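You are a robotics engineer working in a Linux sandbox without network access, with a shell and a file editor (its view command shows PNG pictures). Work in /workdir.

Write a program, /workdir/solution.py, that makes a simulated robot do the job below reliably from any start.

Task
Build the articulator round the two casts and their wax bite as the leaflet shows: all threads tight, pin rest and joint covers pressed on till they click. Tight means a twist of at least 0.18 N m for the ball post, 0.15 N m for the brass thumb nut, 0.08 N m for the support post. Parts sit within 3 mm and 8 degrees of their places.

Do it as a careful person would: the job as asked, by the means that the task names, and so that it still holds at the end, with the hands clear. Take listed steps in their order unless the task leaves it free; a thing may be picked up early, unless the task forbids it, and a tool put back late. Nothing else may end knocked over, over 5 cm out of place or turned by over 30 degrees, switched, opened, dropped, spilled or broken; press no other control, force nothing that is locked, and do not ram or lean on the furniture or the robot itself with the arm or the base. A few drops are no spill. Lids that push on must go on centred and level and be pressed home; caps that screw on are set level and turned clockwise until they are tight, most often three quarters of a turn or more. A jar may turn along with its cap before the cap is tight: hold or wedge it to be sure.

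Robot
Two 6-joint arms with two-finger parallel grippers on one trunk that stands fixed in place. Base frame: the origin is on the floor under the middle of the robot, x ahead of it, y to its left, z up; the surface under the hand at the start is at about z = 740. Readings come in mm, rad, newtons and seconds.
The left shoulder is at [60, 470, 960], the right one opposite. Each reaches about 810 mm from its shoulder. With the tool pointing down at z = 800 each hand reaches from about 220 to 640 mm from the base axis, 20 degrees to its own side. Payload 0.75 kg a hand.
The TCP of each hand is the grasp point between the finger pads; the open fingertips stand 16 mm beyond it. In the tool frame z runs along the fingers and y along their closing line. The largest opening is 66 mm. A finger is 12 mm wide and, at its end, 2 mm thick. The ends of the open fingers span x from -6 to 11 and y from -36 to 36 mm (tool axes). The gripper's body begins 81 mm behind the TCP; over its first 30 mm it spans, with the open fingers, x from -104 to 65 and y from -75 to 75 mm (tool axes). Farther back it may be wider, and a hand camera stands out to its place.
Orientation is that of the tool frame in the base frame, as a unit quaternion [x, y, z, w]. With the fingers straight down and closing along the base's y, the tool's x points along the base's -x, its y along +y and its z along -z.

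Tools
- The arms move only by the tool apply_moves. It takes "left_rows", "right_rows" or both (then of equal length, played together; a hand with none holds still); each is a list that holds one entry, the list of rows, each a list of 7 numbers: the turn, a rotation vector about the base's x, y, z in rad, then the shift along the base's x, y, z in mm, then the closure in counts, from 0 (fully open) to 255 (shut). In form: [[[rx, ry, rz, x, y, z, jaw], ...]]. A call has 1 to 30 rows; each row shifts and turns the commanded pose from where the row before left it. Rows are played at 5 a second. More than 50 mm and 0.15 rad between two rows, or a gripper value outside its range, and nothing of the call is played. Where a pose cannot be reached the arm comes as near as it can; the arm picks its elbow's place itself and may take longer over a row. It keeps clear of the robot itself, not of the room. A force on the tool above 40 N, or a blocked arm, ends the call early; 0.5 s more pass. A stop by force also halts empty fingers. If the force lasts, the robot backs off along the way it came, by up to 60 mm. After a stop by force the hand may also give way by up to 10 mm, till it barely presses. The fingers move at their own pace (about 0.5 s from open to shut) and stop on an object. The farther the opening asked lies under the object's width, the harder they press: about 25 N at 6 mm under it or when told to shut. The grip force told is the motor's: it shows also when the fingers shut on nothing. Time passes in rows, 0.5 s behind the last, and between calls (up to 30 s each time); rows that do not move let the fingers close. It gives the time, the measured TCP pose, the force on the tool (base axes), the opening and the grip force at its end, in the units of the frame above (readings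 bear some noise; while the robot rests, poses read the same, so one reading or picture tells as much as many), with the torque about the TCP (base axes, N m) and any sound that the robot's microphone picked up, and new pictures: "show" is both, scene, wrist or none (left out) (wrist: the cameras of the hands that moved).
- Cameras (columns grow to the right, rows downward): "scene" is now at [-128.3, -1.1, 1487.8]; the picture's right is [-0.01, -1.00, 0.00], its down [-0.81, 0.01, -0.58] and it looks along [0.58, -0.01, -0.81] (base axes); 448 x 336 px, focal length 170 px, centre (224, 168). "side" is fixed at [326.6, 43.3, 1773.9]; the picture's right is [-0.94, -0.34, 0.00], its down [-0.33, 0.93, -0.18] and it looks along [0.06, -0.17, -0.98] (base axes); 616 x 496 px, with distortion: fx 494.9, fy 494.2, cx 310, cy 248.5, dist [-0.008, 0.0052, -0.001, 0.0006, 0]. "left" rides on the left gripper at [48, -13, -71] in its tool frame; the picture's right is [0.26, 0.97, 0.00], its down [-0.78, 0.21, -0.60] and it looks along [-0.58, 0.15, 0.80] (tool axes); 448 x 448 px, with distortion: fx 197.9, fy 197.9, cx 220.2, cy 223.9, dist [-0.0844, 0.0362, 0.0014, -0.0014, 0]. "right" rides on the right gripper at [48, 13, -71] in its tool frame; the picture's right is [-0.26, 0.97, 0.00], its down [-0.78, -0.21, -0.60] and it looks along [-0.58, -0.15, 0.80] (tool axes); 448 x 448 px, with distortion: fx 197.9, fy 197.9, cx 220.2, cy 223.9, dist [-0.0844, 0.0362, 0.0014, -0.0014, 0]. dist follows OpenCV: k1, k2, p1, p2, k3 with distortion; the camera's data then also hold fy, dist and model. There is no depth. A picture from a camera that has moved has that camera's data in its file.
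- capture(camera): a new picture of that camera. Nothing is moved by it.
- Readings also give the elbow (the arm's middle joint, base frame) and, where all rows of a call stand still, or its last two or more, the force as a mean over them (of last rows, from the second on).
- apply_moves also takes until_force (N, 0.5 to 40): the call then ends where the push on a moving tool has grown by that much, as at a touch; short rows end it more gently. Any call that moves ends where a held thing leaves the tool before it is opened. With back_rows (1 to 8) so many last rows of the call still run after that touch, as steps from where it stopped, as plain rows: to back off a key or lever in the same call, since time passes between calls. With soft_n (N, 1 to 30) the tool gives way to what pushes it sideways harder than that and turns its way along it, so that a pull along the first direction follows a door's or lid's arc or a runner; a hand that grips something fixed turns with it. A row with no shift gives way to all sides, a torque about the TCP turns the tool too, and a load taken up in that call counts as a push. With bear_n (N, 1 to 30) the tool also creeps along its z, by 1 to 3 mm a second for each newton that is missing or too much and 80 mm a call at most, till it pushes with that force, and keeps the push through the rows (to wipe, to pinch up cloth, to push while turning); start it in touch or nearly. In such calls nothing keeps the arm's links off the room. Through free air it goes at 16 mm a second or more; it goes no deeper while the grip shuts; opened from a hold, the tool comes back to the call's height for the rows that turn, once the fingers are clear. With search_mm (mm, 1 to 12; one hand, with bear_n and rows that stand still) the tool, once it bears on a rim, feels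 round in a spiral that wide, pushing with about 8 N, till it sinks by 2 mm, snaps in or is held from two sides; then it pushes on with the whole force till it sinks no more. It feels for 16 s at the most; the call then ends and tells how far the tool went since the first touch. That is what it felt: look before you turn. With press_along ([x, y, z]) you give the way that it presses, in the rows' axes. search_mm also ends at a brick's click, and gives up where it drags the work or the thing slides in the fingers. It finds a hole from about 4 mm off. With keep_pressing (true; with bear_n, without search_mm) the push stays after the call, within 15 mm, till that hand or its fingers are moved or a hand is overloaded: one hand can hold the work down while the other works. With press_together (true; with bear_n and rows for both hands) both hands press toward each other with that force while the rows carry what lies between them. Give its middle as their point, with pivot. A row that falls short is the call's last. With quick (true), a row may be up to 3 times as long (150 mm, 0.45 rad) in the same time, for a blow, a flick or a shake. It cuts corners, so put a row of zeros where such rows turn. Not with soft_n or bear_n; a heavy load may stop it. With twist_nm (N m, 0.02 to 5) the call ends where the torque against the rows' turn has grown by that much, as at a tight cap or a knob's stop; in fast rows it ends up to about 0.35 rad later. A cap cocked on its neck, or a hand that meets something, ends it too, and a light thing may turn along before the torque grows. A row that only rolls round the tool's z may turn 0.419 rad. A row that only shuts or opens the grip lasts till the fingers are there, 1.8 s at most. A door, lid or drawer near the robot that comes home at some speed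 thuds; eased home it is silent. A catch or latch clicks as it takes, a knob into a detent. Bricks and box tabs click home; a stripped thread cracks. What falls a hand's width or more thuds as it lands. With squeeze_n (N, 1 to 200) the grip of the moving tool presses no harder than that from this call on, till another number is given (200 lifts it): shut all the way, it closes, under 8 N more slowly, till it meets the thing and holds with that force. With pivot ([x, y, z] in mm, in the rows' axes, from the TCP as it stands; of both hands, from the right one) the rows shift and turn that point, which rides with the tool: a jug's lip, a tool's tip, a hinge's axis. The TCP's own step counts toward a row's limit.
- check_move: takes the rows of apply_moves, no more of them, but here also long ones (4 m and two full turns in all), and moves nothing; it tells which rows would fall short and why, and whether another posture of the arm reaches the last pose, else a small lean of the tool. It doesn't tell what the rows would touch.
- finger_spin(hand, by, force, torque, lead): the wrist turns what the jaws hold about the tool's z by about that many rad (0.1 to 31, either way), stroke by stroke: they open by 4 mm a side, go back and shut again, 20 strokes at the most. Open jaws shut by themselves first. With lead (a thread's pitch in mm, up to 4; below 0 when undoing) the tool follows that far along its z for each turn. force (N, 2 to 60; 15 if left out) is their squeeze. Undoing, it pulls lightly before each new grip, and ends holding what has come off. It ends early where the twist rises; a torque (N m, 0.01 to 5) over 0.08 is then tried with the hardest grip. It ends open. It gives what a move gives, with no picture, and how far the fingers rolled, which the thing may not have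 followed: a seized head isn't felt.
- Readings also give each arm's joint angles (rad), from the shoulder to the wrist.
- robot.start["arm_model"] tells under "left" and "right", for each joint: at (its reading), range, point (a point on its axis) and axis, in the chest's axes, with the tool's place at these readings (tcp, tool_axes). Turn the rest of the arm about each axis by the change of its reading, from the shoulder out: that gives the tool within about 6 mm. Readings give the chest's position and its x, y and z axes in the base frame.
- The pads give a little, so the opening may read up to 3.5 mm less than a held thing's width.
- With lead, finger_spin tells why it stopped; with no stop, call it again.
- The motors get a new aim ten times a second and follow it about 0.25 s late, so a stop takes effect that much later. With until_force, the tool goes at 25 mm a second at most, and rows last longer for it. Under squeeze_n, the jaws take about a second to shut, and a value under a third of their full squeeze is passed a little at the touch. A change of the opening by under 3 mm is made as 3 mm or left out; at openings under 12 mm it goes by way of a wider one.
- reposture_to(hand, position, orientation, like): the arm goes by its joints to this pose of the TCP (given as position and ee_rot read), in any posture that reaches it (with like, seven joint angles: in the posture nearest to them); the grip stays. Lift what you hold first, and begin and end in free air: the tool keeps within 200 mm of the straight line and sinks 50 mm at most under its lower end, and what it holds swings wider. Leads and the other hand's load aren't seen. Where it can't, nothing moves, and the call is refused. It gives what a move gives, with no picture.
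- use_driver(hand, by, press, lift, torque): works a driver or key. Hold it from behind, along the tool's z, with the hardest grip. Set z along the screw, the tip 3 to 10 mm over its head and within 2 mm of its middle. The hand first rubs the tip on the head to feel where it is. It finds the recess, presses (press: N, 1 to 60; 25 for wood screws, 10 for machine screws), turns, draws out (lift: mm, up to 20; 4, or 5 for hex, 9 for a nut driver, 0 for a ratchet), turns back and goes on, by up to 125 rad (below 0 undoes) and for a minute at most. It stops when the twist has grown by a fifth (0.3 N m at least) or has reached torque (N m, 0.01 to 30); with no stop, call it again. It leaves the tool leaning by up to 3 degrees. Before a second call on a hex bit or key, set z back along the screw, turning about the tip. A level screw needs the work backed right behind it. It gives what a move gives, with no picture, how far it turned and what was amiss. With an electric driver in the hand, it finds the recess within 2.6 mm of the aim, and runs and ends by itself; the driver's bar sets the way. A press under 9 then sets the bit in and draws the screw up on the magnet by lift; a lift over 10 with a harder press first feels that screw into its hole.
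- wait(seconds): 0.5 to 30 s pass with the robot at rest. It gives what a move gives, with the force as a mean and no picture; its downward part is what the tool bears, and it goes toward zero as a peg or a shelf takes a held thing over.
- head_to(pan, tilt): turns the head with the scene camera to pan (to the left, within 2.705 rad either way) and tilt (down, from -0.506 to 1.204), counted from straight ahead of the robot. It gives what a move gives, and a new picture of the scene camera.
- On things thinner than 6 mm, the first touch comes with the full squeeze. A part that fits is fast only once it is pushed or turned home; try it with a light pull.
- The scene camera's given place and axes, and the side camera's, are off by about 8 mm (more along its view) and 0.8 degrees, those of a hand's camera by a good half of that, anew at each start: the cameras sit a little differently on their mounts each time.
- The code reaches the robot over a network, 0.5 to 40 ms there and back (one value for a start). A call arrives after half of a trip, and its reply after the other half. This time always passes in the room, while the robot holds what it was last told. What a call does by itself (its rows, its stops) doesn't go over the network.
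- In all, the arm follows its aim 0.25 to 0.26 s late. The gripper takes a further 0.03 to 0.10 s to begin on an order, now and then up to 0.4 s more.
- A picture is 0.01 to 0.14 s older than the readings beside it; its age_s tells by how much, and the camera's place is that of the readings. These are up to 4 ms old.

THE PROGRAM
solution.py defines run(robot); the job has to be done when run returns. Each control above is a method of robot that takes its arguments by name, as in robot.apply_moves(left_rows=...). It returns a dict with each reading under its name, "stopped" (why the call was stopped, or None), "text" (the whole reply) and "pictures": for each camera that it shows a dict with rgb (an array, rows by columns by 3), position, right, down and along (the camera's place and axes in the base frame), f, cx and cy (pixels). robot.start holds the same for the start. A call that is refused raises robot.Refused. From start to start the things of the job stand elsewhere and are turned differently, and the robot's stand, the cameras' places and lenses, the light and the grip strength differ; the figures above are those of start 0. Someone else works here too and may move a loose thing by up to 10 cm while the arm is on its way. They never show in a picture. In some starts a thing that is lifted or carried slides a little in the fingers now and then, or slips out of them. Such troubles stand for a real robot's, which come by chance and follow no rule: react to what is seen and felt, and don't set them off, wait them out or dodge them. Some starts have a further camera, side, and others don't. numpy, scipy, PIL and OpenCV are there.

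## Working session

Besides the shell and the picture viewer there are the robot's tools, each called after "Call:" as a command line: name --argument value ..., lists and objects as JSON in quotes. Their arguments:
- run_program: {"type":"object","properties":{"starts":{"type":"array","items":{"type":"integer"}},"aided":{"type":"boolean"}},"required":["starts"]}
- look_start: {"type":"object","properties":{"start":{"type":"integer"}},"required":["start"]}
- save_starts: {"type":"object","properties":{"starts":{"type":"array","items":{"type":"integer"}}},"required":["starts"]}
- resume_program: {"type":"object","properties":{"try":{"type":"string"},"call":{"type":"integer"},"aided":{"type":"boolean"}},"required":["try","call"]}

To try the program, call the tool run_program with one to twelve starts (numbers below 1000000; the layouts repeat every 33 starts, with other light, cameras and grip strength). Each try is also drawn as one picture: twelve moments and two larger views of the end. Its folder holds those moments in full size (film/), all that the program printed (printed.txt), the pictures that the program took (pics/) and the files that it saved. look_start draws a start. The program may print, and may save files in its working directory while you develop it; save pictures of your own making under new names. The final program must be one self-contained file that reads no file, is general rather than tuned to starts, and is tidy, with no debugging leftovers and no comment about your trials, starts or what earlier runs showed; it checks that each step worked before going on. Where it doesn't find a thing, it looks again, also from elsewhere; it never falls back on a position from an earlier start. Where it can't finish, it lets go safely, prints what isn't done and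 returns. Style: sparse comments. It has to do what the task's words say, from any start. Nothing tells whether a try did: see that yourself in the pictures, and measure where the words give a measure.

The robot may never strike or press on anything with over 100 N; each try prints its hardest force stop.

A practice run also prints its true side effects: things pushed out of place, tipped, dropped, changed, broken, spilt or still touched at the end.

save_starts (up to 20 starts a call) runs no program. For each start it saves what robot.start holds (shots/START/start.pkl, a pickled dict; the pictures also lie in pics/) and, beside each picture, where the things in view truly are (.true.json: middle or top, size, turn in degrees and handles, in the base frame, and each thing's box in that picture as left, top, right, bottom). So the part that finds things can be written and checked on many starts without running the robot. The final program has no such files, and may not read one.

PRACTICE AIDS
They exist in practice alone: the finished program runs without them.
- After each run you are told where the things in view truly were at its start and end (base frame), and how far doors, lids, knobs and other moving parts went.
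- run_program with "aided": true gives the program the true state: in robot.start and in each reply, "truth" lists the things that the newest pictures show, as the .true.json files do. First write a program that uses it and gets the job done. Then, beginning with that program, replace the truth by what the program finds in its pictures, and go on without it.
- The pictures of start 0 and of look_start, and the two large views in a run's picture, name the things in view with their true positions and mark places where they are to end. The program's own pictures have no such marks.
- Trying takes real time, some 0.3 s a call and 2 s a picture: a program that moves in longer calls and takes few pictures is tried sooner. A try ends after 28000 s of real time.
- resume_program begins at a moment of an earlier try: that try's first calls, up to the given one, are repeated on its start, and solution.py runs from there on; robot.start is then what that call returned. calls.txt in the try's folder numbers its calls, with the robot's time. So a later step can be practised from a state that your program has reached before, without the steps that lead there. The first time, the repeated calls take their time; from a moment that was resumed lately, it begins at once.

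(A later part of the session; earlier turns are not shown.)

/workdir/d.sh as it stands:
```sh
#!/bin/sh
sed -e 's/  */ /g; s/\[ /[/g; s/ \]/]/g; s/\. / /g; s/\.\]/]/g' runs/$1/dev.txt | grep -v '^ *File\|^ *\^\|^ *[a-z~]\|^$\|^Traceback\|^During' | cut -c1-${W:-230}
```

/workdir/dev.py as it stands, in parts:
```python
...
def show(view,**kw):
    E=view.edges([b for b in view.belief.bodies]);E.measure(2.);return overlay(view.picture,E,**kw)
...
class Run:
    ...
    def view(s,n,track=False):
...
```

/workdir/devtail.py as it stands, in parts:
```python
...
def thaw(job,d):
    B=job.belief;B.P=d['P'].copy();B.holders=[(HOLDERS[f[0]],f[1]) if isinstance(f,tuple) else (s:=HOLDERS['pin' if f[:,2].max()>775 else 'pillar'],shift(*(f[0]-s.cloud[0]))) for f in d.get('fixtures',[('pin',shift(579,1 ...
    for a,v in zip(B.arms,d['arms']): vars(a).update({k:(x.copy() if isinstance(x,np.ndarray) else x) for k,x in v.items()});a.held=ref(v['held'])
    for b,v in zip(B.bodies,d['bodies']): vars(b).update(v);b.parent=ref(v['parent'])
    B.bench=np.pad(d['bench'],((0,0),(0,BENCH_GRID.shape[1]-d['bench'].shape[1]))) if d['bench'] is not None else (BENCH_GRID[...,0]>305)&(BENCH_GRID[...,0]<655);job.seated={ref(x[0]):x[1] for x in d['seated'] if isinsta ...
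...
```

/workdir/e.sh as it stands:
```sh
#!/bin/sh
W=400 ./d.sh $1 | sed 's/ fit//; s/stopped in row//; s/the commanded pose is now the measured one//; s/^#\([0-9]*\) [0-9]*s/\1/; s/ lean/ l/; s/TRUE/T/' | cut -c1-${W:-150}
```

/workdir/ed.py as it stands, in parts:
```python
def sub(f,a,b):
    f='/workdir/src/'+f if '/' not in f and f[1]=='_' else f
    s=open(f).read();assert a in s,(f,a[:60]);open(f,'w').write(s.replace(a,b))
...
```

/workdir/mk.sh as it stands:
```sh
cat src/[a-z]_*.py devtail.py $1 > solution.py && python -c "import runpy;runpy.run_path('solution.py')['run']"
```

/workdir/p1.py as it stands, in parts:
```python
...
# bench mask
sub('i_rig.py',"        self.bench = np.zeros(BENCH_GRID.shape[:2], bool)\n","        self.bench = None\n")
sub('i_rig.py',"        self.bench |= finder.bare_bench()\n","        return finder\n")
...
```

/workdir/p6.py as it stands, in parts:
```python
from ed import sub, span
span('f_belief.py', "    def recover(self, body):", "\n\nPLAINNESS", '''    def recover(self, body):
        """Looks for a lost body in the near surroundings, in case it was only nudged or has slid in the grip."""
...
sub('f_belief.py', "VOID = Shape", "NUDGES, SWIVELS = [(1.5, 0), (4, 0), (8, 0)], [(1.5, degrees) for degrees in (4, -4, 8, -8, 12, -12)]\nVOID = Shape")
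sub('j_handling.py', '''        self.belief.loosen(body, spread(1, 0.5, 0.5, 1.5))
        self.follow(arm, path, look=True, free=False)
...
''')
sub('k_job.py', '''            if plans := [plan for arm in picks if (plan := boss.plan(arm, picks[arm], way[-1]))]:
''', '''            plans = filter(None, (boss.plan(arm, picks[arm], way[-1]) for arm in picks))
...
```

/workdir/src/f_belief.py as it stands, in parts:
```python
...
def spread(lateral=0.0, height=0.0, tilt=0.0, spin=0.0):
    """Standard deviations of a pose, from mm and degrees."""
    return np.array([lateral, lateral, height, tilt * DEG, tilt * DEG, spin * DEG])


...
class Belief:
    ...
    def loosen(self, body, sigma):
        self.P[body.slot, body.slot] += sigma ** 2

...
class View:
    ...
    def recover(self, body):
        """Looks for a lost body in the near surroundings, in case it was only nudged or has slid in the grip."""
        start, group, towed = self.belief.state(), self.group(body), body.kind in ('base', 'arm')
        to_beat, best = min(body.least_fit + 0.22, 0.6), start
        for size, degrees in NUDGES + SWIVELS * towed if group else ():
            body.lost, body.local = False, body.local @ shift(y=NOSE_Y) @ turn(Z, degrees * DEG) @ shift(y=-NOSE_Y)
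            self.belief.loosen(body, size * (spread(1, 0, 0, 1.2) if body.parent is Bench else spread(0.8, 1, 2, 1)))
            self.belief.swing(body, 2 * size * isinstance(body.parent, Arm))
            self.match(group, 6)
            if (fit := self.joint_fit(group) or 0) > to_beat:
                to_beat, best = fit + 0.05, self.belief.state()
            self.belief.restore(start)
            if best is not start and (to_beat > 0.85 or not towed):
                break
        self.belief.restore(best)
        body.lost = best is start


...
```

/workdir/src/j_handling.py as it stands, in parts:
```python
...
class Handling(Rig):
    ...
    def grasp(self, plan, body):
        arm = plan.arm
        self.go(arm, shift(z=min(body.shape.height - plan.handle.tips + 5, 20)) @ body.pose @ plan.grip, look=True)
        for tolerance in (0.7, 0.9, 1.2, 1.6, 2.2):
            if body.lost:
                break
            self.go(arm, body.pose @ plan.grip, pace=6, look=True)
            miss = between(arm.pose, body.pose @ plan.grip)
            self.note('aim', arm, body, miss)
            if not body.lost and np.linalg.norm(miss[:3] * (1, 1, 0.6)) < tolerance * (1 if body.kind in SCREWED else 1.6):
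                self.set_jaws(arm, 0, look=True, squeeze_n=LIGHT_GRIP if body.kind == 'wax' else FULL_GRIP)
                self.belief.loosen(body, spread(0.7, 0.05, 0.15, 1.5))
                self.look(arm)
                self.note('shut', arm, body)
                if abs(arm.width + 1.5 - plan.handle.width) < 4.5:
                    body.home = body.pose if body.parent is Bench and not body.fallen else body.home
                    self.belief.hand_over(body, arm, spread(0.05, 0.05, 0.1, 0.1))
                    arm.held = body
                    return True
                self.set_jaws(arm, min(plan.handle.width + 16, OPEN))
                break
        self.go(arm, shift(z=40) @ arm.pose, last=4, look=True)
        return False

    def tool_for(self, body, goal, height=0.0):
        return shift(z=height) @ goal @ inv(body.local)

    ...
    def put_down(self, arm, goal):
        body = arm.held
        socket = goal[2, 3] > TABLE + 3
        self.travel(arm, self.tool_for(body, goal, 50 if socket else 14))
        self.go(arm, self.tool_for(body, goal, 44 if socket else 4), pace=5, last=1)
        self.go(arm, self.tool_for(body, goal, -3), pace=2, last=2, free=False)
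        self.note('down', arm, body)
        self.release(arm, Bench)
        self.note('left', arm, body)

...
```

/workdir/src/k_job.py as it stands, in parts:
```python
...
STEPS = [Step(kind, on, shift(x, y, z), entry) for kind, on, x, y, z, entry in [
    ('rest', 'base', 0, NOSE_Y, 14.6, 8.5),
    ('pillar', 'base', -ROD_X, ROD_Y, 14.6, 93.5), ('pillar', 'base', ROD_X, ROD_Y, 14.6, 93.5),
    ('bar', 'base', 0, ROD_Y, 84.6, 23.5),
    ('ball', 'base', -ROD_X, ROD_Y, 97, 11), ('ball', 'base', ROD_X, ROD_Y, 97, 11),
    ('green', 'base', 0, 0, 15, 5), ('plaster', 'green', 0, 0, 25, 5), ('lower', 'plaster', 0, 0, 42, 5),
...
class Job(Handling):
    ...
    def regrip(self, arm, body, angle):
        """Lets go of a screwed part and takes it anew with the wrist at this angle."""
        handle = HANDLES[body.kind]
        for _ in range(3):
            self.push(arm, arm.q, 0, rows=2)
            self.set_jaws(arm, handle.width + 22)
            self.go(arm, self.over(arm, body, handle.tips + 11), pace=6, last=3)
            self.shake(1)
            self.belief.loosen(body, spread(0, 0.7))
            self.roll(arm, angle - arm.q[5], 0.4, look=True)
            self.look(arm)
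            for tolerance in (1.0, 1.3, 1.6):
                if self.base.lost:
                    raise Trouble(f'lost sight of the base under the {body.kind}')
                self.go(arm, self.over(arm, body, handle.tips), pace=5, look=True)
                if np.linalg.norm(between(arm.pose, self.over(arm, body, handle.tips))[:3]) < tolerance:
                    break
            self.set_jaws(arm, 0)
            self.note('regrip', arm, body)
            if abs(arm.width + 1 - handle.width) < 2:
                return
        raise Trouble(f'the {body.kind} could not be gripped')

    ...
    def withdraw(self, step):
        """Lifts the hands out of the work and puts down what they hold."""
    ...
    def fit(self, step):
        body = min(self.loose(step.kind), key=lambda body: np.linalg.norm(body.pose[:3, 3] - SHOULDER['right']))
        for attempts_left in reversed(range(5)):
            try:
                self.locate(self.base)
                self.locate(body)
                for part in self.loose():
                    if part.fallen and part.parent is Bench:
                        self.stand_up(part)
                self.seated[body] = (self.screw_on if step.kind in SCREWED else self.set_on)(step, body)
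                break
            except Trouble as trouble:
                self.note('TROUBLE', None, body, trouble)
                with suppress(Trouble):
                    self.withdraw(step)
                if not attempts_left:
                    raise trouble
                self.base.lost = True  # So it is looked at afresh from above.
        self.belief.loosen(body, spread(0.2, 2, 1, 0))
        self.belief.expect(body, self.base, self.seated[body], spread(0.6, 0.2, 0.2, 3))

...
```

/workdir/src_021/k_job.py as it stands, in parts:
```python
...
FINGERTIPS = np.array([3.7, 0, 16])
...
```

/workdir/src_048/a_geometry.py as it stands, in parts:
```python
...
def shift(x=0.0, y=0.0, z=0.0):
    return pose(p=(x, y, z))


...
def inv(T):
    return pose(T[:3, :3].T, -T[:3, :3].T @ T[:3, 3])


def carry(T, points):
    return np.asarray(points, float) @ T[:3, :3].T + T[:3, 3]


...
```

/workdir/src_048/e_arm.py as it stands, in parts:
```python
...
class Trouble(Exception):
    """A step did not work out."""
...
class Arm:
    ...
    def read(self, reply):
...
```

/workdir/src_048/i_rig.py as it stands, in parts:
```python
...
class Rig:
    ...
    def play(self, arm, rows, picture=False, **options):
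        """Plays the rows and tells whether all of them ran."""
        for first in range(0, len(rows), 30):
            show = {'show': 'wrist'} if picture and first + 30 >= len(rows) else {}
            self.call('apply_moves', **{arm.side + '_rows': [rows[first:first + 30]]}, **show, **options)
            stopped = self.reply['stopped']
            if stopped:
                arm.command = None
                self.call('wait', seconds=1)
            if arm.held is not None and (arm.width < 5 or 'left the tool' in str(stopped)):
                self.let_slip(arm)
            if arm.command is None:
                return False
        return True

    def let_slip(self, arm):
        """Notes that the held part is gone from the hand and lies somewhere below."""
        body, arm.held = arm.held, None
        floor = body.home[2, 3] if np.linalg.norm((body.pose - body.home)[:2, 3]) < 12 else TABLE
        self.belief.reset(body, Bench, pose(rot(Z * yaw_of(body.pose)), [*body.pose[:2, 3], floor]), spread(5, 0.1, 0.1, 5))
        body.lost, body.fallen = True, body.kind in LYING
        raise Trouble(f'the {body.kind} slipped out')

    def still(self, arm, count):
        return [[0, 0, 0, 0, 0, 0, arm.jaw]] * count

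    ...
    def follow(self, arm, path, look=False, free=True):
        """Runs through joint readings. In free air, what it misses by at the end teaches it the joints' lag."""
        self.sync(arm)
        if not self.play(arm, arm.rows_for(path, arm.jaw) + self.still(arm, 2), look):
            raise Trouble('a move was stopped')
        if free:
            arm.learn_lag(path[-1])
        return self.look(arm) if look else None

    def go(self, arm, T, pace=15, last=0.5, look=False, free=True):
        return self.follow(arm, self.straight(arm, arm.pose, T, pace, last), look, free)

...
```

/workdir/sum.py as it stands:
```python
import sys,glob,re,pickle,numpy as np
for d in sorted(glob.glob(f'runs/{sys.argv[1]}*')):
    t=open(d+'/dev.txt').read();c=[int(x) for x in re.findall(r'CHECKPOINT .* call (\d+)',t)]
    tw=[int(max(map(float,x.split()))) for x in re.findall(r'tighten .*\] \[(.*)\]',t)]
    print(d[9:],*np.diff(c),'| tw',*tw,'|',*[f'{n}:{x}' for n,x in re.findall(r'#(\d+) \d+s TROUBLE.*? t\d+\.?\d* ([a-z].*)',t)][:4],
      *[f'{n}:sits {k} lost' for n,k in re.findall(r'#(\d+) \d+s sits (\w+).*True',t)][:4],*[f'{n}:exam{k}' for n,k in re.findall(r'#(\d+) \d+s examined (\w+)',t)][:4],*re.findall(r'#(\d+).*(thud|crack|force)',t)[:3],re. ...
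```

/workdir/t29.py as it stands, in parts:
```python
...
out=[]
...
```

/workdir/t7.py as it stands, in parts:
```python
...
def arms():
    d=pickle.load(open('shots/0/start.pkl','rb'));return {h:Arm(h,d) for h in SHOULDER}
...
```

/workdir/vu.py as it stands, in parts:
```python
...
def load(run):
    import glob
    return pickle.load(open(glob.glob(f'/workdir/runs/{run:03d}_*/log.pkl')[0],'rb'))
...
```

```bash
cd /workdir; W=130 ./e.sh 048_start174 | grep -v " aim " | awk '/CHECKPOINT step 3 /{f=1} /CHECKPOINT step 4 /{f=0} f' | grep -v "hover\|shut\|down\|left" | head -44; W=130 ./e.sh 048_start165 | grep -v " aim " | grep -B6 -A8 TROUBLE;  W=130 ./e.sh 046_start152 | grep -v " aim " | grep -B4 "TROUBLE bar"
```

```text
CHECKPOINT step 3 call 159
165 lifted bar 0.75 W[375.3 90.5 780.9] y85.4 t0.4 r w23.1 l26 F[-1 0 -6] False
168 over bar 0.46 B[0 65.7 114.2] y179.9 t0.3 r w23.1 l26 F[-0 -0 2] 0.86 29.61 28.5
169 over bar 0.43 B[0 65.9 112] y179.9 t0.1 r w23.1 l26 F[2 1 2] 0.97 27.44 28.5
169 TROUBLE bar 0.43 B[0 65.9 112] y179.9 t0.1 lost sight of the bar over its seat
187 lifted bar 0.78 W[378.1 95.1 783.1] y84.8 t0.4 r w23.1 l26 F[-0 -1 -4] False
190 over bar 0.48 B[0.7 65.3 113.5] y179.8 t0.3 r w23.1 l26 F[1 -0 3] 0.9 28.87 28.5
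190 TROUBLE bar 0.48 B[0.7 65.3 113.5] y179.8 t0.3 lost sight of the bar over its seat
207 lifted bar 0.75 W[379.2 99.3 787.5] y84.9 t0.5 r w23.1 l26 F[7 9 -5] False
210 over bar 0.49 B[1.8 66.2 114] y179.9 t0.3 r w23.1 l26 F[2 -0 2] 2.14 29.42 28.5
211 over bar 0.49 B[0.9 65.7 112.9] y-180.0 t0.3 r w23.1 l26 F[-0 -1 2] 1.14 28.28 28.5
212 over bar 0.45 B[-0.3 66.3 112.1] y-179.8 t0.3 r w23.1 l26 F[2 -0 3] 1.48 27.54 28.5
212 TROUBLE bar 0.45 B[-0.3 66.3 112.1] y-179.8 t0.3 lost sight of the bar over its seat
227 lifted bar 0.76 W[377.5 102.6 780.5] y84.9 t0.5 r w23.1 l26 F[0 2 -6] False
230 over bar 0.41 B[1.6 66.5 114.1] y179.8 t0.2 r w23.1 l26 F[1 -1 3] 2.36 29.49 28.5
230 TROUBLE bar 0.41 B[1.6 66.5 114.1] y179.8 t0.2 lost sight of the bar over its seat
245 lifted bar 0.67 W[379.6 105.4 781.4] y85.0 t0.5 r w23.1 l33 F[6 9 -7] False
248 over bar 0.61 B[0.6 65.7 114.2] y-179.6 t0.3 r w23.1 l33 F[1 0 2] 1.21 29.6 28.5
249 over bar 0.61 B[1.4 66.2 113.1] y-180.0 t0.1 r w23.1 l33 F[1 -1 2] 1.82 28.48 28.5
250 over bar 0.61 B[0.9 65.4 112.4] y180.0 t0.2 r w23.1 l33 F[0 -1 2] 0.91 27.82 28.5
251 over bar 0.62 B[0.8 64.5 111.1] y179.9 t0.2 r w23.1 l32 F[4 2 -6] 0.96 26.46 28.5
252 over bar 0.62 B[0.4 64.6 113] y179.8 t0.2 r w23.1 l33 F[4 1 -5] 0.71 28.41 28.5
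253 in bar 0.62 B[-2.3 64.7 107.6] y-180.0 t0.7 r w23.1 l33 F[0 -2 5] 2.46 22.95 20.0
254 in bar 0.62 B[-2.5 64.8 107.4] y-180.0 t0.8 r w23.1 l33 F[-4 -1 7] 2.69 22.76 16.5
255 in bar 0.62 B[0.5 63.4 116.4] y179.8 t0.3 r w23.1 l33 F[0 1 -7] 1.83 31.82 32.5
256 over bar 0.62 B[-0.4 65.5 114.8] y179.8 t0.1 r w23.1 l33 F[-2 -1 2] 0.82 30.17 28.5
257 over bar 0.61 B[0.2 64.7 112.6] y-179.7 t0.1 r w23.1 l33 F[1 1 2] 0.59 28.04 28.5
258 in bar 0.61 B[-0.3 65.1 104.1] y-179.7 t0.1 r w23.1 l33 F[-0 -0 2] 0.74 19.46 20.0
259 in bar 0.61 B[-0.7 65.8 101] y-179.7 t0.2 r w23.1 l33 F[0 -1 3] 1.38 16.41 16.5
260 in bar 0.61 B[-0.4 65.6 96.1] y-179.6 t0.2 r w23.1 l33 F[1 0 2] 1.09 11.51 10.5
261 in bar 0.61 B[-0.2 65.1 87.1] y-180.0 t0.2 r w23.1 l33 F[0 -0 2] 0.25 2.49 2.5
262 in bar 0.61 B[-0.7 65.3 84.7] y-179.7 t0.4 r w23.1 l33 F[-2 -4 8] 0.98 0.12 -4.5
264 sits bar 0.76 B[-1.2 64.7 83.9] y-179.8 t1.0 r w35.3 l33 F[-0 0 -5] 1.36 -0.73 False
264 SEATED bar 0.76 B[-1.2 64.7 83.9] y-179.8 t1.0 r w35.3 l33 F[-0 0 -5] 1.36 -0.73
548 in arm 0.85 B[-1.7 0.9 137.8] y0.6 t0.2 l w27.4 l30 F[-7 14 -3] 1.6 17.76 18.5
549 in arm 0.85 B[-1.4 2 137] y0.7 t0.1 l w27.4 l30 F[1 -4 1] 1.82 17.0 15.0
550 in arm 0.85 B[-1.6 3.1 130.5] y0.8 t0.3 l w27.4 l30 F[3 -5 6] 2.85 10.47 9.0
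551 in arm 0.85 B[-1.3 3.4 127.8] y0.7 t0.5 l w27.4 l31 F[-1 2 10] 2.96 7.76 1.0
552 in arm 0.85 B[-1.5 1.8 130.8] y0.6 t0.2 l w27.4 l30 F[4 -8 -6] 1.67 10.77 11.76
553 over arm 0.94 B[-0.7 0.7 130.7] y-0.2 t6.5 l w27.4 l30 F[9 -18 -3] 2.03 10.69 12.76
553 TROUBLE arm 0.94 B[-0.7 0.7 130.7] y-0.2 t6.5 out of reach
558 down arm 0.93 W[455.3 17.1 740.8] y-78.6 t0.1 l w27.4 l24 F[-8 11 5]
560 left arm 0.96 W[456.2 17.4 740] y-78.7 t0.0 l w39.5 l24 F[3 -4 -5]
569 hover arm 0.92 W[455.9 17.3 740] y-78.7 t0.1 l w42.9 l33 F[0 -2 2]
573 shut arm 0.96 W[455.9 17.4 740] y-78.6 t0.1 l w27.4 l33 F[-6 10 3]
574 lifted arm 0.9 W[453.3 19.7 776.2] y-78.4 t1.0 l w27.4 l32 F[4 -6 -7] False
577 over arm 0.91 B[-0.8 -0.3 141.9] y0.1 t0.3 l w27.4 l33 F[3 -5 1] 0.99 21.85 27.0
578 over arm 0.92 B[-0.2 -0.2 146.7] y-0.1 t0.2 l w27.4 l33 F[-0 2 -7] 0.49 26.66 27.0
579 in arm 0.92 B[-0.5 -0.5 139.3] y-0.0 t0.1 l w27.4 l33 F[0 -0 1] 0.77 19.29 18.5
252 in bar 0.69 B[1.2 66 101.4] y-0.1 t0.1 r w23.3 l22 F[1 1 1] 0.68 16.8 16.5
253 in bar 0.69 B[1.1 65.8 96.4] y-0.1 t0.2 r w23.3 l22 F[-0 -0 4] 0.49 11.84 10.5
254 in bar 0.69 B[-0.4 66.1 94.7] y-0.0 t0.9 r w23.3 l23 F[-4 -3 12] 1.78 10.09 2.5
255 in bar 0.69 B[2.7 65.2 115.3] y-0.3 t0.1 r w23.3 l22 F[0 -1 -5] 1.76 30.68 32.5
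255 TROUBLE bar 0.69 B[2.7 65.2 115.3] y-0.3 t0.1 the bar would not go on
```

```bash
cd /workdir; cat t29.py; python - <<'E'
from dev import *
r=Run('048_start174');out=[]
for n in (169,190,249):
    v=r.view(n,True);print(n,[(b.kind,round(b.fit,2),round(b.weight),bool(b.lost)) for b in v.belief.bodies if b.fit is not None]);out.append(show(v,s=2,box=(90,70,370,370)))
cv2.imwrite('v/a.png',np.hstack(out))
E
grep -n "class Edges" -A95 src/d_picture.py
```

```text
from dev import *
out=[]
for a in sys.argv[1:]:
    s,ns=a.split(':');r=Run(s)
    for n in map(int,ns.split(',')):
        v=r.view(n,True);out.append(show(v,s=2,box=(80,100,380,400)))
while len(out)%3 and len(out)>3: out.append(out[0]*0)
cv2.imwrite('v/a.png',np.vstack([np.hstack(out[i:i+3]) for i in range(0,len(out),3)]))
169 [('rest', np.float64(0.98), 64, False), ('ball', np.float64(0.87), 32, False), ('base', np.float64(0.56), 253, False), ('arm', np.float64(0.38), 35, True), ('ball', np.float64(0.93), 45, False), ('bar', np.float64(0.43), 201, True), ('pin', np.float64(0.7), 21, False), ('pillar', np.float64(0.17), 47, False), ('pillar', np.float64(0.23), 31, False)]
190 [('rest', np.float64(1.0), 66, False), ('ball', np.float64(0.82), 30, False), ('base', np.float64(0.61), 244, False), ('arm', np.float64(0.36), 37, True), ('ball', np.float64(0.86), 43, False), ('bar', np.float64(0.07), 207, True), ('pin', np.float64(0.73), 23, False), ('pillar', np.float64(0.03), 43, False), ('pillar', np.float64(0.19), 31, False)]
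249 [('rest', np.float64(0.98), 50, False), ('ball', np.float64(0.95), 32, False), ('base', np.float64(0.89), 163, False), ('arm', np.float64(0.77), 21, False), ('ball', np.float64(0.92), 47, False), ('bar', np.float64(0.61), 167, False), ('pin', np.float64(0.84), 18, False), ('pillar', np.float64(0.77), 11, False)]
116:class Edges:
117-    """The visible edge points of the chosen members of a scene, with the colours on both sides."""
118-
119-    def __init__(self, picture, scene, chosen):
120-        parts = []
121-        for number in chosen:
122-            shape, T = scene[number]
123-            edge, share = edge_points(picture, shape, T)
124-            a, b, n1, n2 = shape.edges[edge].transpose(1, 0, 2)
125-            local = a + (b - a) * share[:, None]
126-            inset = rounding(inv(T)[:3, 3] - local, unit(b - a), n1, n2) * shape.fillet
127-            parts.append((np.full(len(edge), number), edge, share, inset @ T[:3, :3].T, carry(T, local),
128-                          unit(b - a) @ T[:3, :3].T, (n1 + n2) @ T[:3, :3].T))
129-        self.picture = picture
130-        self.owner, self.edge, self.share, self.inset, self.point, self.tangent, outward = map(
131-            np.concatenate, zip(*parts))
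132-        self.pixel = picture.project(self.point)
133-        along = unit(picture.project(self.point + 0.01 * self.tangent) - self.pixel)
134-        self.normal = along[:, ::-1] * (1, -1)
135-        outward = picture.project(self.point + 0.01 * outward) - self.pixel
136-        self.normal *= np.where((outward * self.normal).sum(1) < 0, -1, 1)[:, None]
137-        self.keep(picture.inside(self.pixel))
138-        self.keep(cast(scene, self.point / self.point[:, 2:])[0] > self.point[:, 2] - 0.4)
139-        probes = self.pixel[None] + np.array([-2.2, -0.4, 0.4, 2.2])[:, None, None] * self.normal
140-        depth, colour, normal, _ = (v.reshape(4, len(self.owner), *v.shape[1:])
141-                                    for v in cast(scene, picture.rays(probes)))
142-        self.inner, self.outer = colour[1], colour[2]
143-        clean = (colour[0] == colour[1]) & (colour[2] == colour[3]) & (colour != COLOUR_INDEX['hand']).all(0)
144-        bend = (normal[:-1] * normal[1:]).sum(-1)
145-        step = np.abs(np.minimum(depth[1], 1e4) - np.minimum(depth[2], 1e4)) > 5
146-        crease = ((bend[1] < 0.8) | step) & (bend[0] > 0.8) & (bend[2] > 0.8)
147-        expected = COLOURS[self.inner] - COLOURS[self.outer]
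148-        weights = expected / (COLOUR_SPREADS[self.inner] ** 2 + COLOUR_SPREADS[self.outer] ** 2)
149-        contrast = (weights * expected).sum(1)
150-        self.known, self.weights = contrast > 4, weights / np.maximum(contrast, 1e-6)[:, None]
151-        self.point += self.inset
152-        self.pixel = picture.project(self.point)
153-        self.keep(clean & ((self.inner != self.outer) | crease & (self.inner != COLOUR_INDEX['table'])))
154-
155-    def keep(self, chosen):
156-        for name, value in vars(self).items():
157-            if isinstance(value, np.ndarray):
158-                setattr(self, name, value[chosen])
159-
160-    def responses(self, reach):
161-        """How well a step at each half pixel along the normal matches the colours expected there."""
162-        steps = np.arange(-reach - 4, reach + 4.01, 0.5)
163-        profile = self.picture.profiles(self.pixel, self.normal, steps)
164-        L = log_colour(profile)
165-        change = (L[:, 3:-13] + L[:, 5:-11] - L[:, 11:-5] - L[:, 13:-3]) / 2
166-        shade = np.abs(L[:, 6:-10, 0] - L[:, 10:-6, 0]) / 0.2
167-        return profile, steps, np.where(self.known[:, None], (change * self.weights[:, None]).sum(-1), shade)
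168-
169-    def search(self, shifts):
170-        """How well the edges match the picture when they are moved by each of these whole pixels."""
171-        chosen = np.unique(np.linspace(0, len(self.owner) - 1, 120).astype(int))
172-        known, soft = self.known[chosen], self.picture.soft
173-        sides = []
174-        for side in (-1.8, 1.8):
175-            at = np.rint(self.pixel[chosen] + side * self.normal[chosen]).astype(int)[:, None] + shifts
176-            at = np.clip(at, 0, self.picture.size - 1)
177-            sides.append(soft[at[..., 1], at[..., 0]])
178-        change = sides[0] - sides[1]
179-        match = np.where(known[:, None], (change * self.weights[chosen, None]).sum(-1), np.abs(change[..., 0]) / 0.4)
180-        return np.average(np.clip(np.minimum(match, 2.6 - match), 0, 1), 0, np.where(known, 1, 0.3))
181-
182-    def measure(self, reach):
183-        """Finds each edge within its reach in pixels: sets `found` and `seen`, the plane through it."""
184-        reach = np.broadcast_to(reach, self.owner.shape)
185-        profile, steps, response = self.responses(int(np.ceil(reach.max(initial=1))) + 1)
186-        offsets = steps[8:-8]
187-        peak = np.zeros(response.shape, bool)
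188-        peak[:, 1:-1] = (response[:, 1:-1] >= response[:, :-2]) & (response[:, 1:-1] > response[:, 2:])
189-        away = np.abs(offsets) / (reach[:, None] + 0.5)
190-        score = np.where(peak & (away <= 1) & (response > 0.3), np.minimum(response, 1) * (1 - 0.6 * away ** 2), 0)
191-        best, rows = score.argmax(1), np.arange(len(score))
192-        self.found = score[rows, best] > 0
193-        self.strength = np.minimum(response[rows, best], 1)
194-        self.offset = refine_steps(profile, steps, best + 8, self.known)
195-        self.seen = self.picture.rays(self.pixel + self.normal * self.offset[:, None])
196-        plane = np.cross(self.seen, self.tangent)
197-        plane /= np.linalg.norm(plane[:, :2], axis=1, keepdims=True) + 1e-9
198-        self.plane = plane * np.sign((plane[:, :2] * self.normal).sum(1))[:, None] * self.picture.focal[0]
199-
200-
201-def refine_steps(profile, steps, index, by_hue):
202-    """Sub-pixel place of a colour step, blind to shading on either side where the hues differ."""
203-    rows = np.arange(len(profile))
204-    inner, outer = profile[rows, index - 4], profile[rows, index + 4]
205-    shading = 0.15 * by_hue[:, None, None]
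206-    spread = 9 * np.eye(3) + shading ** 2 * (inner[:, :, None] * inner[:, None] + outer[:, :, None] * outer[:, None])
207-    weights = np.linalg.solve(spread, (outer - inner)[:, :, None])
208-    rise = np.maximum(np.diff((profile @ weights)[..., 0], axis=1), 0)
209-    middles, place = (steps[1:] + steps[:-1]) / 2, steps[index]
210-    for _ in range(4):
211-        w = rise * np.exp(-0.5 * ((middles - place[:, None]) / 1.3) ** 2) + 1e-12
```

View /workdir/v/a.png

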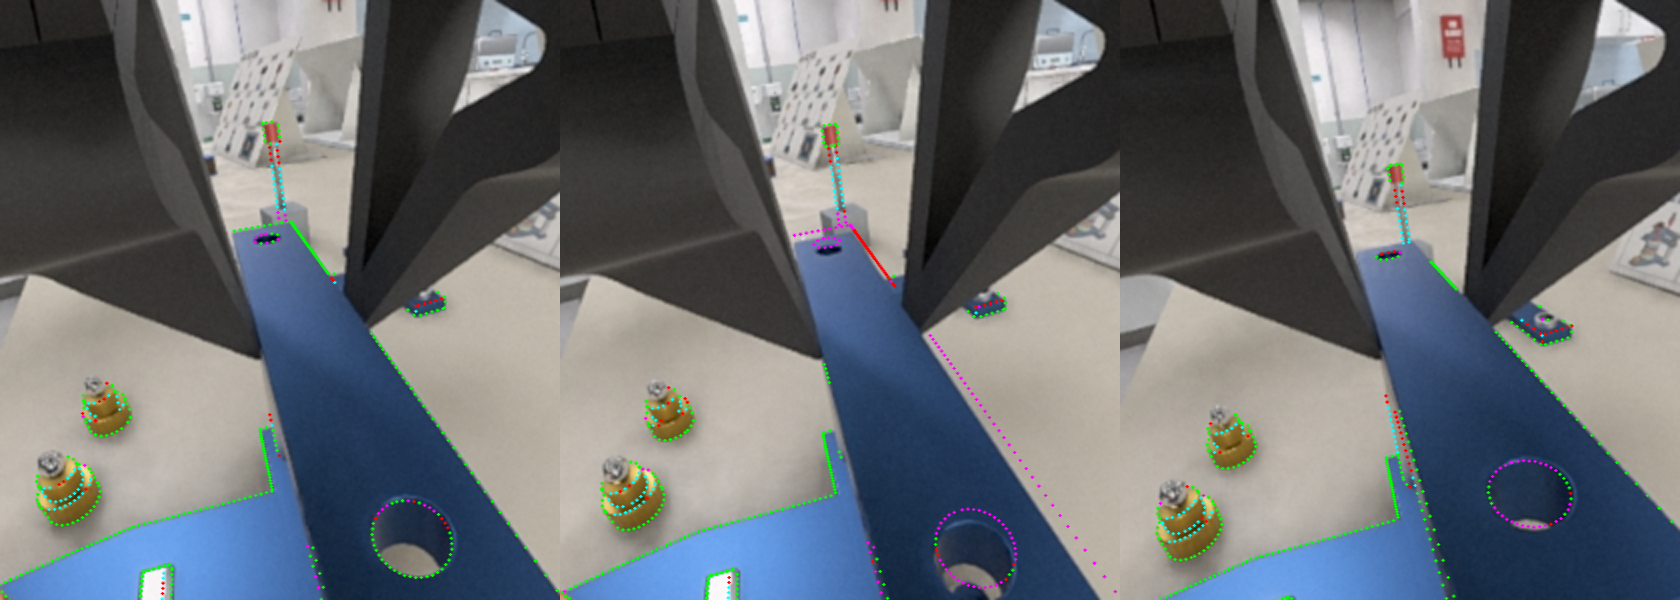

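```bash
cd /workdir; python - <<'E'
from dev import *
r=Run('048_start174');out=[]
for n in (169,212):
    v=r.view(n,True);out.append(show(v,s=2,box=(0,0,448,330)))
cv2.imwrite('v/a.png',np.hstack(out))
import re,collections
D=collections.defaultdict(list)
for d in glob.glob('runs/04[368]_*'):
    for k,f in re.findall(r' (?:over|lifted) (\w+) fit ([\d.]+)',open(d+'/dev.txt').read()): D[k].append(float(f))
for k,v in D.items(): print(k,len(v),np.percentile(v,(0,1,5,50)))
E
```

```text
rest 240 [0.45 0.47 0.8  0.91]
ball 349 [0.21 0.56 0.68 0.84]
pillar 401 [0.13 0.43 0.5  0.73]
bar 406 [0.41 0.48 0.59 0.82]
green 204 [0.58 0.62 0.69 0.97]
plaster 336 [0.58 0.72 0.83 0.93]
lower 145 [0.86 0.88 0.89 0.94]
wax 170 [0.69 0.7  0.75 0.83]
upper 142 [0.47 0.81 0.9  0.96]
red 146 [0.65 0.7  0.79 0.89]
arm 245 [0.5  0.6  0.75 0.94]
nut 115 [0.49 0.5  0.57 0.71]
support 174 [0.72 0.74 0.78 0.86]
pin 554 [0.58 0.65 0.7  0.81]
cover 285 [0.53 0.57 0.71 0.88]
```

View /workdir/v/a.png

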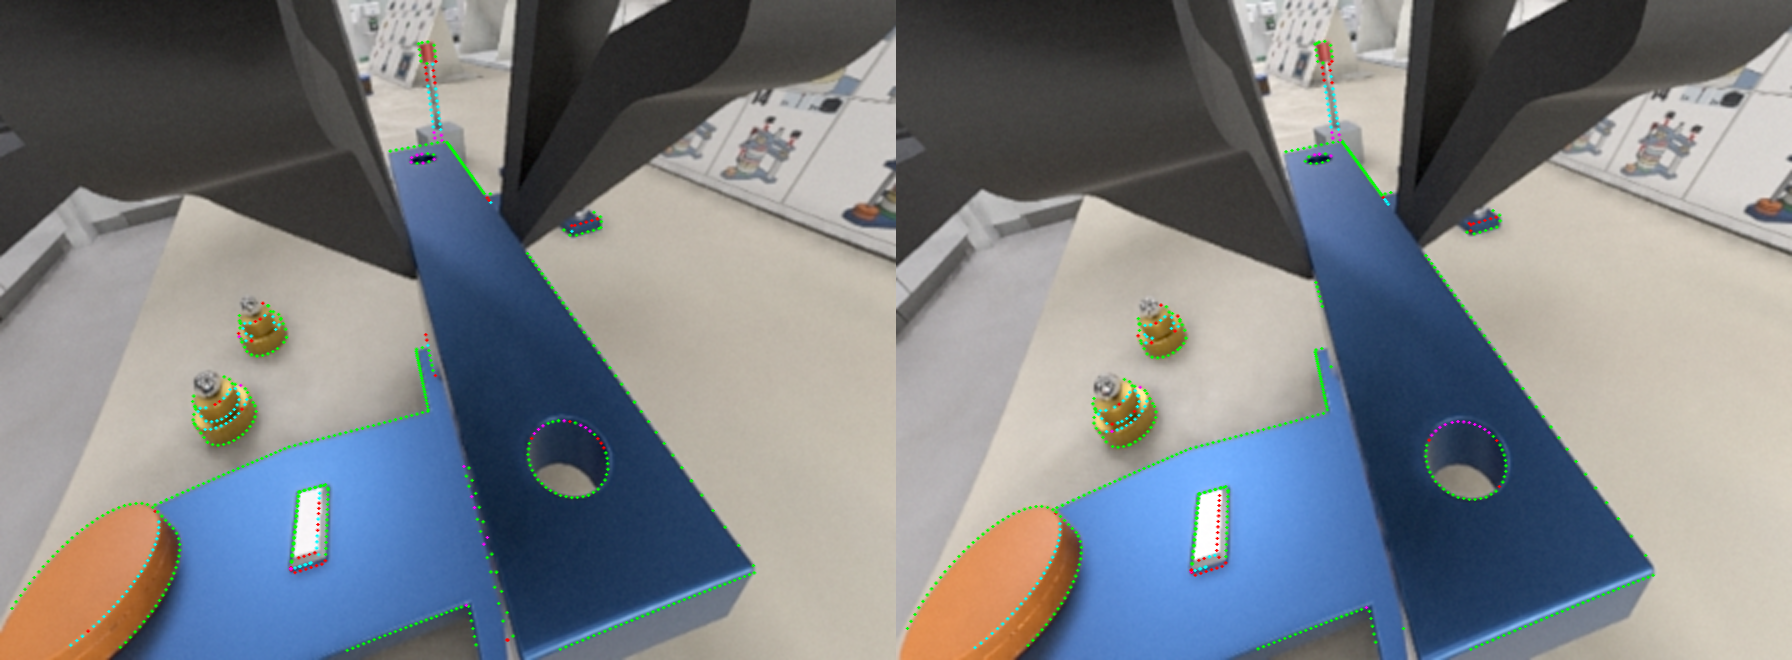

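```bash
cd /workdir; sed -n 60,133p src/e_arm.py; python - <<'E'
from ed import sub,span
sub('f_belief.py',"""        to_beat, best = min(body.least_fit + 0.22, 0.6), start
""","""        held, enough = isinstance(body.parent, Arm), min(body.least_fit + 0.22, 0.6)
        to_beat, best = 0.36 if held else enough, start
""")
sub('f_belief.py',"2 * size * isinstance(body.parent, Arm))","2 * size * held)")
sub('f_belief.py',"if best is not start and (to_beat > 0.85 or not towed):","if to_beat > (0.85 if towed else enough + 0.05):")
E
```

```text
        weight = np.diag([1, 1, 1, 200, 200, 200]) ** 2
        self.q += np.linalg.solve(J.T @ weight @ J + 400 * np.eye(6), J.T @ weight @ between(T, self.reading))
        self.width, self.force = reply[side + '_gripper_width'], np.array(reply[side + '_ft_force'])

    def joint_error(self, q):
        flex = np.zeros(6)
        flex[[1, 2, 4]] = self.error[self.FLEX]
        return self.error[self.OFFSETS] + flex * (gravity_loads(q) - [0, 1.1, 0.9, 0, 0, 0])

    def pose_at(self, q):
        T = chain(self.side, q + self.joint_error(q))[0]
        return moved(pose(p=self.error[self.STAND]) @ T @ pose(p=self.error[self.TOOL]), self.error[self.LOCAL])

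    def joints_at(self, T):
        """Joint readings at which the tool truly has pose T, or None."""
        T = pose(p=-self.error[self.STAND]) @ moved(T, -self.error[self.LOCAL]) @ pose(p=-self.error[self.TOOL])
        q = joints_for(self.side, T)
        return None if q is None else q - self.joint_error(q - self.joint_error(q))

    @property
    def pose(self):
        return self.pose_at(self.q)

    def correct(self, step):
        self.error += step

    def twist(self, size):
        """How the tool moves with each entry of the belief."""
        T, J = chain(self.side, self.q + self.joint_error(self.q))
        flex = (J * (gravity_loads(self.q) - [0, 1.1, 0.9, 0, 0, 0]))[:, [1, 2, 4]]
        G = np.zeros((6, size))
        G[:, self.slot] = lever(self.pose[:3, 3]) @ np.c_[J, np.eye(6, 3), both_axes(T[:3, :3])[:, :3], flex, np.eye(6)]
        return G

    def prior(self):
        spread = np.diag(np.r_[0.013, 0.007, 0.008, 0.05, 0.04, 0.05, [2.5] * 3, [0.7] * 3, [0.005] * 3, LOCAL_SPREAD])
        spread[self.STAND, self.OFFSETS] = -chain(self.side, self.q)[1][:3] @ spread[self.OFFSETS, self.OFFSETS]
        return spread @ spread.T

    def lead(self, q, heading):
        """The joint aim that brings each joint to q when it arrives from the given side."""
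        return q - self.lag[1 * heading, np.arange(6)] * self.lag_scale(q)

    def give(self, q, force):
        """How far the joints yield when the tool presses down with this force."""
        return -force * chain(self.side, q)[1][2] / STIFFNESS

    @staticmethod
    def lag_scale(q):
        return np.r_[1, 0.3 + 0.5 * max(gravity_loads(q)[1], 0.3), 1, 1, 1, 1]

    def rows_for(self, path, jaw, force=0.0):
        """Rows that take the commanded pose through a path of joint readings, pressing down with a force."""
        rows, last = [], self.q
        for q in path:
            self.heading = np.where(np.abs(q - last) > 0.002, q < last, self.heading)
            aim, last = self.lead(q, self.heading), np.where(np.abs(q - last) > 0.002, q, last)
            rows += self.rows_to(chain(self.side, aim + self.give(q, force))[0], jaw)
        return rows

    def rows_to(self, T, jaw):
        step = between(self.command, T)
        n = int(max(np.linalg.norm(step[:3]) / 49, np.linalg.norm(step[3:]) / 0.147)) + 1
        self.command = T
        return [[*map(float, step[3:] / n), *map(float, step[:3] / n), jaw]] * n

    def learn_lag(self, goal):
        """Learns from a miss. An unlikely lag means that the commanded pose is no longer the one believed."""
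        miss = np.clip((self.q - goal) / self.lag_scale(goal), -0.02, 0.02)
        lag = self.lag + miss * np.where(self.heading == [[0], [1]], 0.55, 0.2)
        middle, half = lag.mean(0), np.maximum(np.diff(lag, axis=0)[0] / 2, 0)
        self.lag = np.array([middle - half, middle + half])
        if np.abs(middle - USUAL_LAG.mean(0)).max() > 0.024:
            self.lag, self.command = USUAL_LAG, None
```

```bash
cd /workdir; grep -n "class Trouble" -A3 src/*.py; grep -n "held" src/e_arm.py; python - <<'E'
from ed import sub,span
sub('i_rig.py',"""            if arm.held is not None and (arm.width < 5 or 'left the tool' in str(stopped)):
                self.let_slip(arm)
""","""            if arm.held is not None and (not 5 < arm.width < arm.held_width + 6 or 'left the tool' in str(stopped)):
                self.let_slip(arm)
            if arm.held is not None and arm.width < arm.held_width - 4 and not arm.held.fallen:
                self.let_slide(arm)
""")
sub('i_rig.py',"""    def still(self""","""    def let_slide(self, arm):
        \"\"\"Notes that the held part has slid down till the fingers caught it where it is thinner.\"\"\"
        body, arm.held_width = arm.held, arm.width
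        wider = np.abs(carry(body.local, body.shape.corners)[:, 1]) > arm.width / 2 + 2
        slide = body.shape.corners[wider, 2].max(initial=0) + 2 - carry(inv(body.local), FINGERTIPS)[2]
        body.local = body.local @ shift(z=-max(slide, 0))
        self.belief.loosen(body, spread(1, 2, 3))
        raise Trouble(f'the {body.kind} slid in the fingers')

    def still(self""")
sub('i_rig.py',"raise Trouble('a move was stopped')","raise Blocked('a move was stopped')")
sub('j_handling.py',"""                    arm.held = body
                    return True""","""                    arm.held, arm.held_width = body, arm.width
                    return True""")
sub('j_handling.py',"""        self.go(arm, self.tool_for(body, goal, 44 if socket else 4), pace=5, last=1)
        self.go(arm, self.tool_for(body, goal, -3), pace=2, last=2, free=False)
""","""        with suppress(Blocked):
            self.go(arm, self.tool_for(body, goal, 44 if socket else 4), pace=5, last=1)
            self.go(arm, self.tool_for(body, goal, -3), pace=2, last=2, free=False)
""")
sub('k_job.py',"""                with suppress(Trouble):
                    self.withdraw(step)
""","""                for _ in range(3):
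                    with suppress(Trouble):
                        self.withdraw(step)
                        break
""")
sub('k_job.py',"for attempts_left in reversed(range(5)):","for attempts_left in reversed(range(7)):")
E
python - <<'E'
import glob,re,collections,numpy as np
# width changes while held
D=collections.defaultdict(list)
for d in glob.glob('/workdir/runs/04[0368]_*')+glob.glob('/workdir/runs/03*_*'):
    try: t=open(d+'/dev.txt').read()
    except: continue
    w0={}
    for n,tag,k,w in re.findall(r'#(\d+) \d+s (shut|lifted|over|in|down) (\w+) .* [rl] w([\d.]+)',t):
        if tag=='shut': w0[k]=float(w)
        elif k in w0:
            D[k].append(float(w)-w0[k])
            if abs(D[k][-1])>2.5 and abs(D[k][-1]-D[k][-2])>1: print(d[-12:],n,tag,k,w0[k],w)
print({k:np.percentile(v,(1,99)).round(1).tolist() for k,v in D.items()})
E
```

```text
src/e_arm.py:13:class Trouble(Exception):
src/e_arm.py-14-    """A step did not work out."""
src/e_arm.py-15-
src/e_arm.py-16-
50:        self.command, self.jaw, self.held = None, 0, None
043_start136 44 lifted ball 24.5 9.7
048_start170 74 lifted ball 24.6 9.9
048_start170 145 down ball 24.6 66.0
048_start170 297 lifted ball 24.4 9.7
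{'rest': [-0.5, 0.0], 'ball': [-0.4, 0.0], 'pillar': [-0.2, 0.9], 'bar': [0.0, 0.0], 'green': [-0.3, 0.0], 'plaster': [0.0, 0.1], 'lower': [0.0, 0.0], 'wax': [-0.7, 0.0], 'upper': [0.0, 0.0], 'red': [-0.3, 0.0], 'arm': [0.0, 0.0], 'nut': [-0.4, 0.0], 'support': [0.0, 0.0], 'pin': [-0.4, 1.1], 'cover': [-0.2, 0.4]}
```

```bash
cd /workdir; python - <<'E'
from ed import sub,span
sub('e_arm.py','''    """A step did not work out."""

''','''    """A step did not work out."""


class Blocked(Trouble):
    """A move was stopped on its way."""

''')
sub('e_arm.py',"self.command, self.jaw, self.held = None, 0, None","self.command, self.jaw, self.held, self.held_width = None, 0, None, 0")
E
sed 's/UPTO=19/UPTO=6/' ex5.py > ex15.py; sh mk.sh ex15.py
```

```text
(no output)
```

Call:
run_program --starts '[170,136]'

```text
start 170: the program ran to its end; ended at 894 s after 375 calls; force stops 0; side effects: none; picture: runs/049_start170/film.png
truly, at the start (base frame, mm): articulator base middle [522.0, -163.0, 794.0], turned -91.0 degrees; pillar middle [528.0, 185.0, 781.0], turned -90.0 degrees; pillar middle [476.0, 185.0, 781.0], turned -90.0 degrees; cross bar middle [343.0, 49.0, 746.0], turned -70.0 degrees; green mounting plate middle [351.0, -408.0, 747.0], turned -86.0 degrees; plaster block middle [548.0, -296.0, 751.0], turned -63.0 degrees; lower cast middle [493.0, -423.0, 752.0], turned -94.0 degrees; wax bite middle [393.0, -322.0, 745.0], turned -82.0 degrees; upper cast middle [466.0, -333.0, 754.0], turned -80.0 degrees; plaster block middle [459.0, -513.0, 751.0], turned -114.0 degrees; red mounting plate middle [610.0, -416.0, 756.0], turned -99.0 degrees; upper arm middle [493.0, 26.0, 751.0], turned -92.0 degrees; guide pin middle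 [579.0, 186.0, 812.0], turned -90.0 degrees; ball post middle [408.0, -200.0, 758.0], turned -103.0 degrees; ball post middle [359.0, -132.0, 758.0], turned -104.0 degrees; pin rest middle [321.0, -214.0, 748.0], turned -96.0 degrees
truly, at the end (base frame, mm): articulator base middle [381.0, -119.0, 794.0], turned -125.0 degrees; pillar middle [404.0, -202.0, 790.0], turned -147.0 degrees; pillar middle [468.0, -112.0, 790.0], turned -154.0 degrees; cross bar middle [435.0, -156.0, 831.0], turned -125.0 degrees; green mounting plate middle [351.0, -408.0, 747.0], turned -86.0 degrees; plaster block middle [548.0, -296.0, 751.0], turned -63.0 degrees; lower cast middle [493.0, -423.0, 752.0], turned -94.0 degrees; wax bite middle [393.0, -322.0, 745.0], turned -82.0 degrees; upper cast middle [466.0, -333.0, 754.0], turned -80.0 degrees; plaster block middle [459.0, -513.0, 751.0], turned -114.0 degrees; red mounting plate middle [610.0, -416.0, 756.0], turned -99.0 degrees; upper arm middle [493.0, 26.0, 751.0], turned -92.0 degrees; guide pin middle [579.0, 186.0, 812.0], turned -90.0 degrees; ball post middle [404.0, -202.0, 855.0], turned -109.0 degrees; ball post middle [467.0, -112.0, 855.0], turned -139.0 degrees; pin rest middle [332.0, -84.0, 763.0], turned -134.0 degrees
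[] 375 calls 39 cpu

start 136: the program ran to its end; ended at 883 s after 372 calls; force stops 0; side effects: none; picture: runs/049_start136/film.png
truly, at the start (base frame, mm): articulator base middle [577.0, -150.0, 794.0], turned -86.0 degrees; pillar middle [528.0, 185.0, 781.0], turned -90.0 degrees; pillar middle [476.0, 185.0, 781.0], turned -90.0 degrees; cross bar middle [380.0, 44.0, 746.0], turned -90.0 degrees; green mounting plate middle [380.0, -415.0, 747.0], turned -90.0 degrees; plaster block middle [572.0, -313.0, 751.0], turned -109.0 degrees; lower cast middle [467.0, -366.0, 752.0], turned -71.0 degrees; wax bite middle [379.0, -282.0, 745.0], turned -63.0 degrees; upper cast middle [477.0, -283.0, 754.0], turned -82.0 degrees; plaster block middle [481.0, -467.0, 751.0], turned -96.0 degrees; red mounting plate middle [575.0, -415.0, 756.0], turned -90.0 degrees; upper arm middle [542.0, 52.0, 751.0], turned -109.0 degrees; guide pin middle [579.0, 186.0, 812.0], turned -90.0 degrees; ball post middle [415.0, -97.0, 758.0], turned -105.0 degrees; ball post middle [439.0, -149.0, 758.0], turned -60.0 degrees; pin rest middle [368.0, -202.0, 748.0], turned -67.0 degrees
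truly, at the end (base frame, mm): articulator base middle [379.0, -148.0, 794.0], turned -108.0 degrees; pillar middle [424.0, -221.0, 790.0], turned -153.0 degrees; pillar middle [459.0, -117.0, 790.0], turned -168.0 degrees; cross bar middle [442.0, -169.0, 831.0], turned -109.0 degrees; green mounting plate middle [380.0, -415.0, 747.0], turned -90.0 degrees; plaster block middle [572.0, -313.0, 751.0], turned -109.0 degrees; lower cast middle [467.0, -366.0, 752.0], turned -71.0 degrees; wax bite middle [391.0, -520.0, 745.0], turned -64.0 degrees; upper cast middle [477.0, -283.0, 754.0], turned -82.0 degrees; plaster block middle [481.0, -467.0, 751.0], turned -96.0 degrees; red mounting plate middle [575.0, -415.0, 756.0], turned -90.0 degrees; upper arm middle [542.0, 52.0, 751.0], turned -109.0 degrees; guide pin middle [579.0, 186.0, 812.0], turned -90.0 degrees; ball post middle [425.0, -221.0, 855.0], turned 169.0 degrees; ball post middle [460.0, -117.0, 855.0], turned -36.0 degrees; pin rest middle [322.0, -129.0, 763.0], turned -128.0 degrees
[] 372 calls 35 cpu
```

```bash
cd /workdir; python sum.py 049; for s in 170 136; do W=130 ./e.sh 049_start$s | grep -v " aim " | grep -B1 -A4 "slid in"; done | head -40
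```

```text
start136 30 100 46 28 74 74 | tw 29 32 | 
start170 24 85 46 20 81 72 | tw 22 27 | 
```

```bash
cd /workdir; cat > ex16.py <<'E'
def main(robot):
    job=Job(robot);run,n='048_start170',74
    h=open(f'/workdir/runs/{run}/looks.pkl','rb')
    while (l:=pickle.load(h))[0]<n: pass
    thaw(job,{**l[2],'P':l[2]['P'].astype(float)});robot.n=n;job.active=None;arm=job.arms['right'];arm.held_width=24.6
    locate=job.locate
    def first(body):
        job.locate=locate;job.go(arm,shift(z=1)@arm.pose)
    job.locate=first
    try: job.fit(STEPS[1])
    except Trouble as t:
        traceback.print_exc(file=robot.file);job.doubts.append(str(t))
    print(job.doubts,robot.n,'calls',round(_time.process_time()),'cpu')
E
sh mk.sh ex16.py
```

```text
(no output)
```

Call:
resume_program --try "048_start170" --call 74

```text
start 170: the program ran to its end; ended at 550 s after 145 calls; force stops 0; side effects: none; picture: runs/050_start170/film.png
truly, at the start (base frame, mm): articulator base middle [522.0, -163.0, 794.0], turned -91.0 degrees; pillar middle [528.0, 185.0, 781.0], turned -90.0 degrees; pillar middle [476.0, 185.0, 781.0], turned -90.0 degrees; cross bar middle [343.0, 49.0, 746.0], turned -70.0 degrees; green mounting plate middle [351.0, -408.0, 747.0], turned -86.0 degrees; plaster block middle [548.0, -296.0, 751.0], turned -63.0 degrees; lower cast middle [493.0, -423.0, 752.0], turned -94.0 degrees; wax bite middle [393.0, -322.0, 745.0], turned -82.0 degrees; upper cast middle [466.0, -333.0, 754.0], turned -80.0 degrees; plaster block middle [459.0, -513.0, 751.0], turned -114.0 degrees; red mounting plate middle [610.0, -416.0, 756.0], turned -99.0 degrees; upper arm middle [493.0, 26.0, 751.0], turned -92.0 degrees; guide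 pin middle [579.0, 186.0, 812.0], turned -90.0 degrees; ball post middle [408.0, -200.0, 758.0], turned -103.0 degrees; ball post middle [359.0, -132.0, 758.0], turned -104.0 degrees; pin rest middle [321.0, -214.0, 748.0], turned -96.0 degrees
truly, at the end (base frame, mm): articulator base middle [372.0, -97.0, 794.0], turned -125.0 degrees; pillar middle [528.0, 185.0, 781.0], turned -90.0 degrees; pillar middle [457.0, -91.0, 790.0], turned -154.0 degrees; cross bar middle [343.0, 49.0, 746.0], turned -70.0 degrees; green mounting plate middle [351.0, -408.0, 747.0], turned -86.0 degrees; plaster block middle [548.0, -296.0, 751.0], turned -63.0 degrees; lower cast middle [493.0, -423.0, 752.0], turned -94.0 degrees; wax bite middle [393.0, -322.0, 745.0], turned -82.0 degrees; upper cast middle [466.0, -333.0, 754.0], turned -80.0 degrees; plaster block middle [459.0, -513.0, 751.0], turned -114.0 degrees; red mounting plate middle [610.0, -416.0, 756.0], turned -99.0 degrees; upper arm middle [493.0, 26.0, 751.0], turned -92.0 degrees; guide pin middle [579.0, 186.0, 812.0], turned -90.0 degrees; ball post middle [429.0, -422.0, 758.0], turned -144.0 degrees; ball post middle [329.0, -283.0, 758.0], turned -118.0 degrees; pin rest middle [323.0, -62.0, 763.0], turned 145.0 degrees
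[] 219 calls 22 cpu
```

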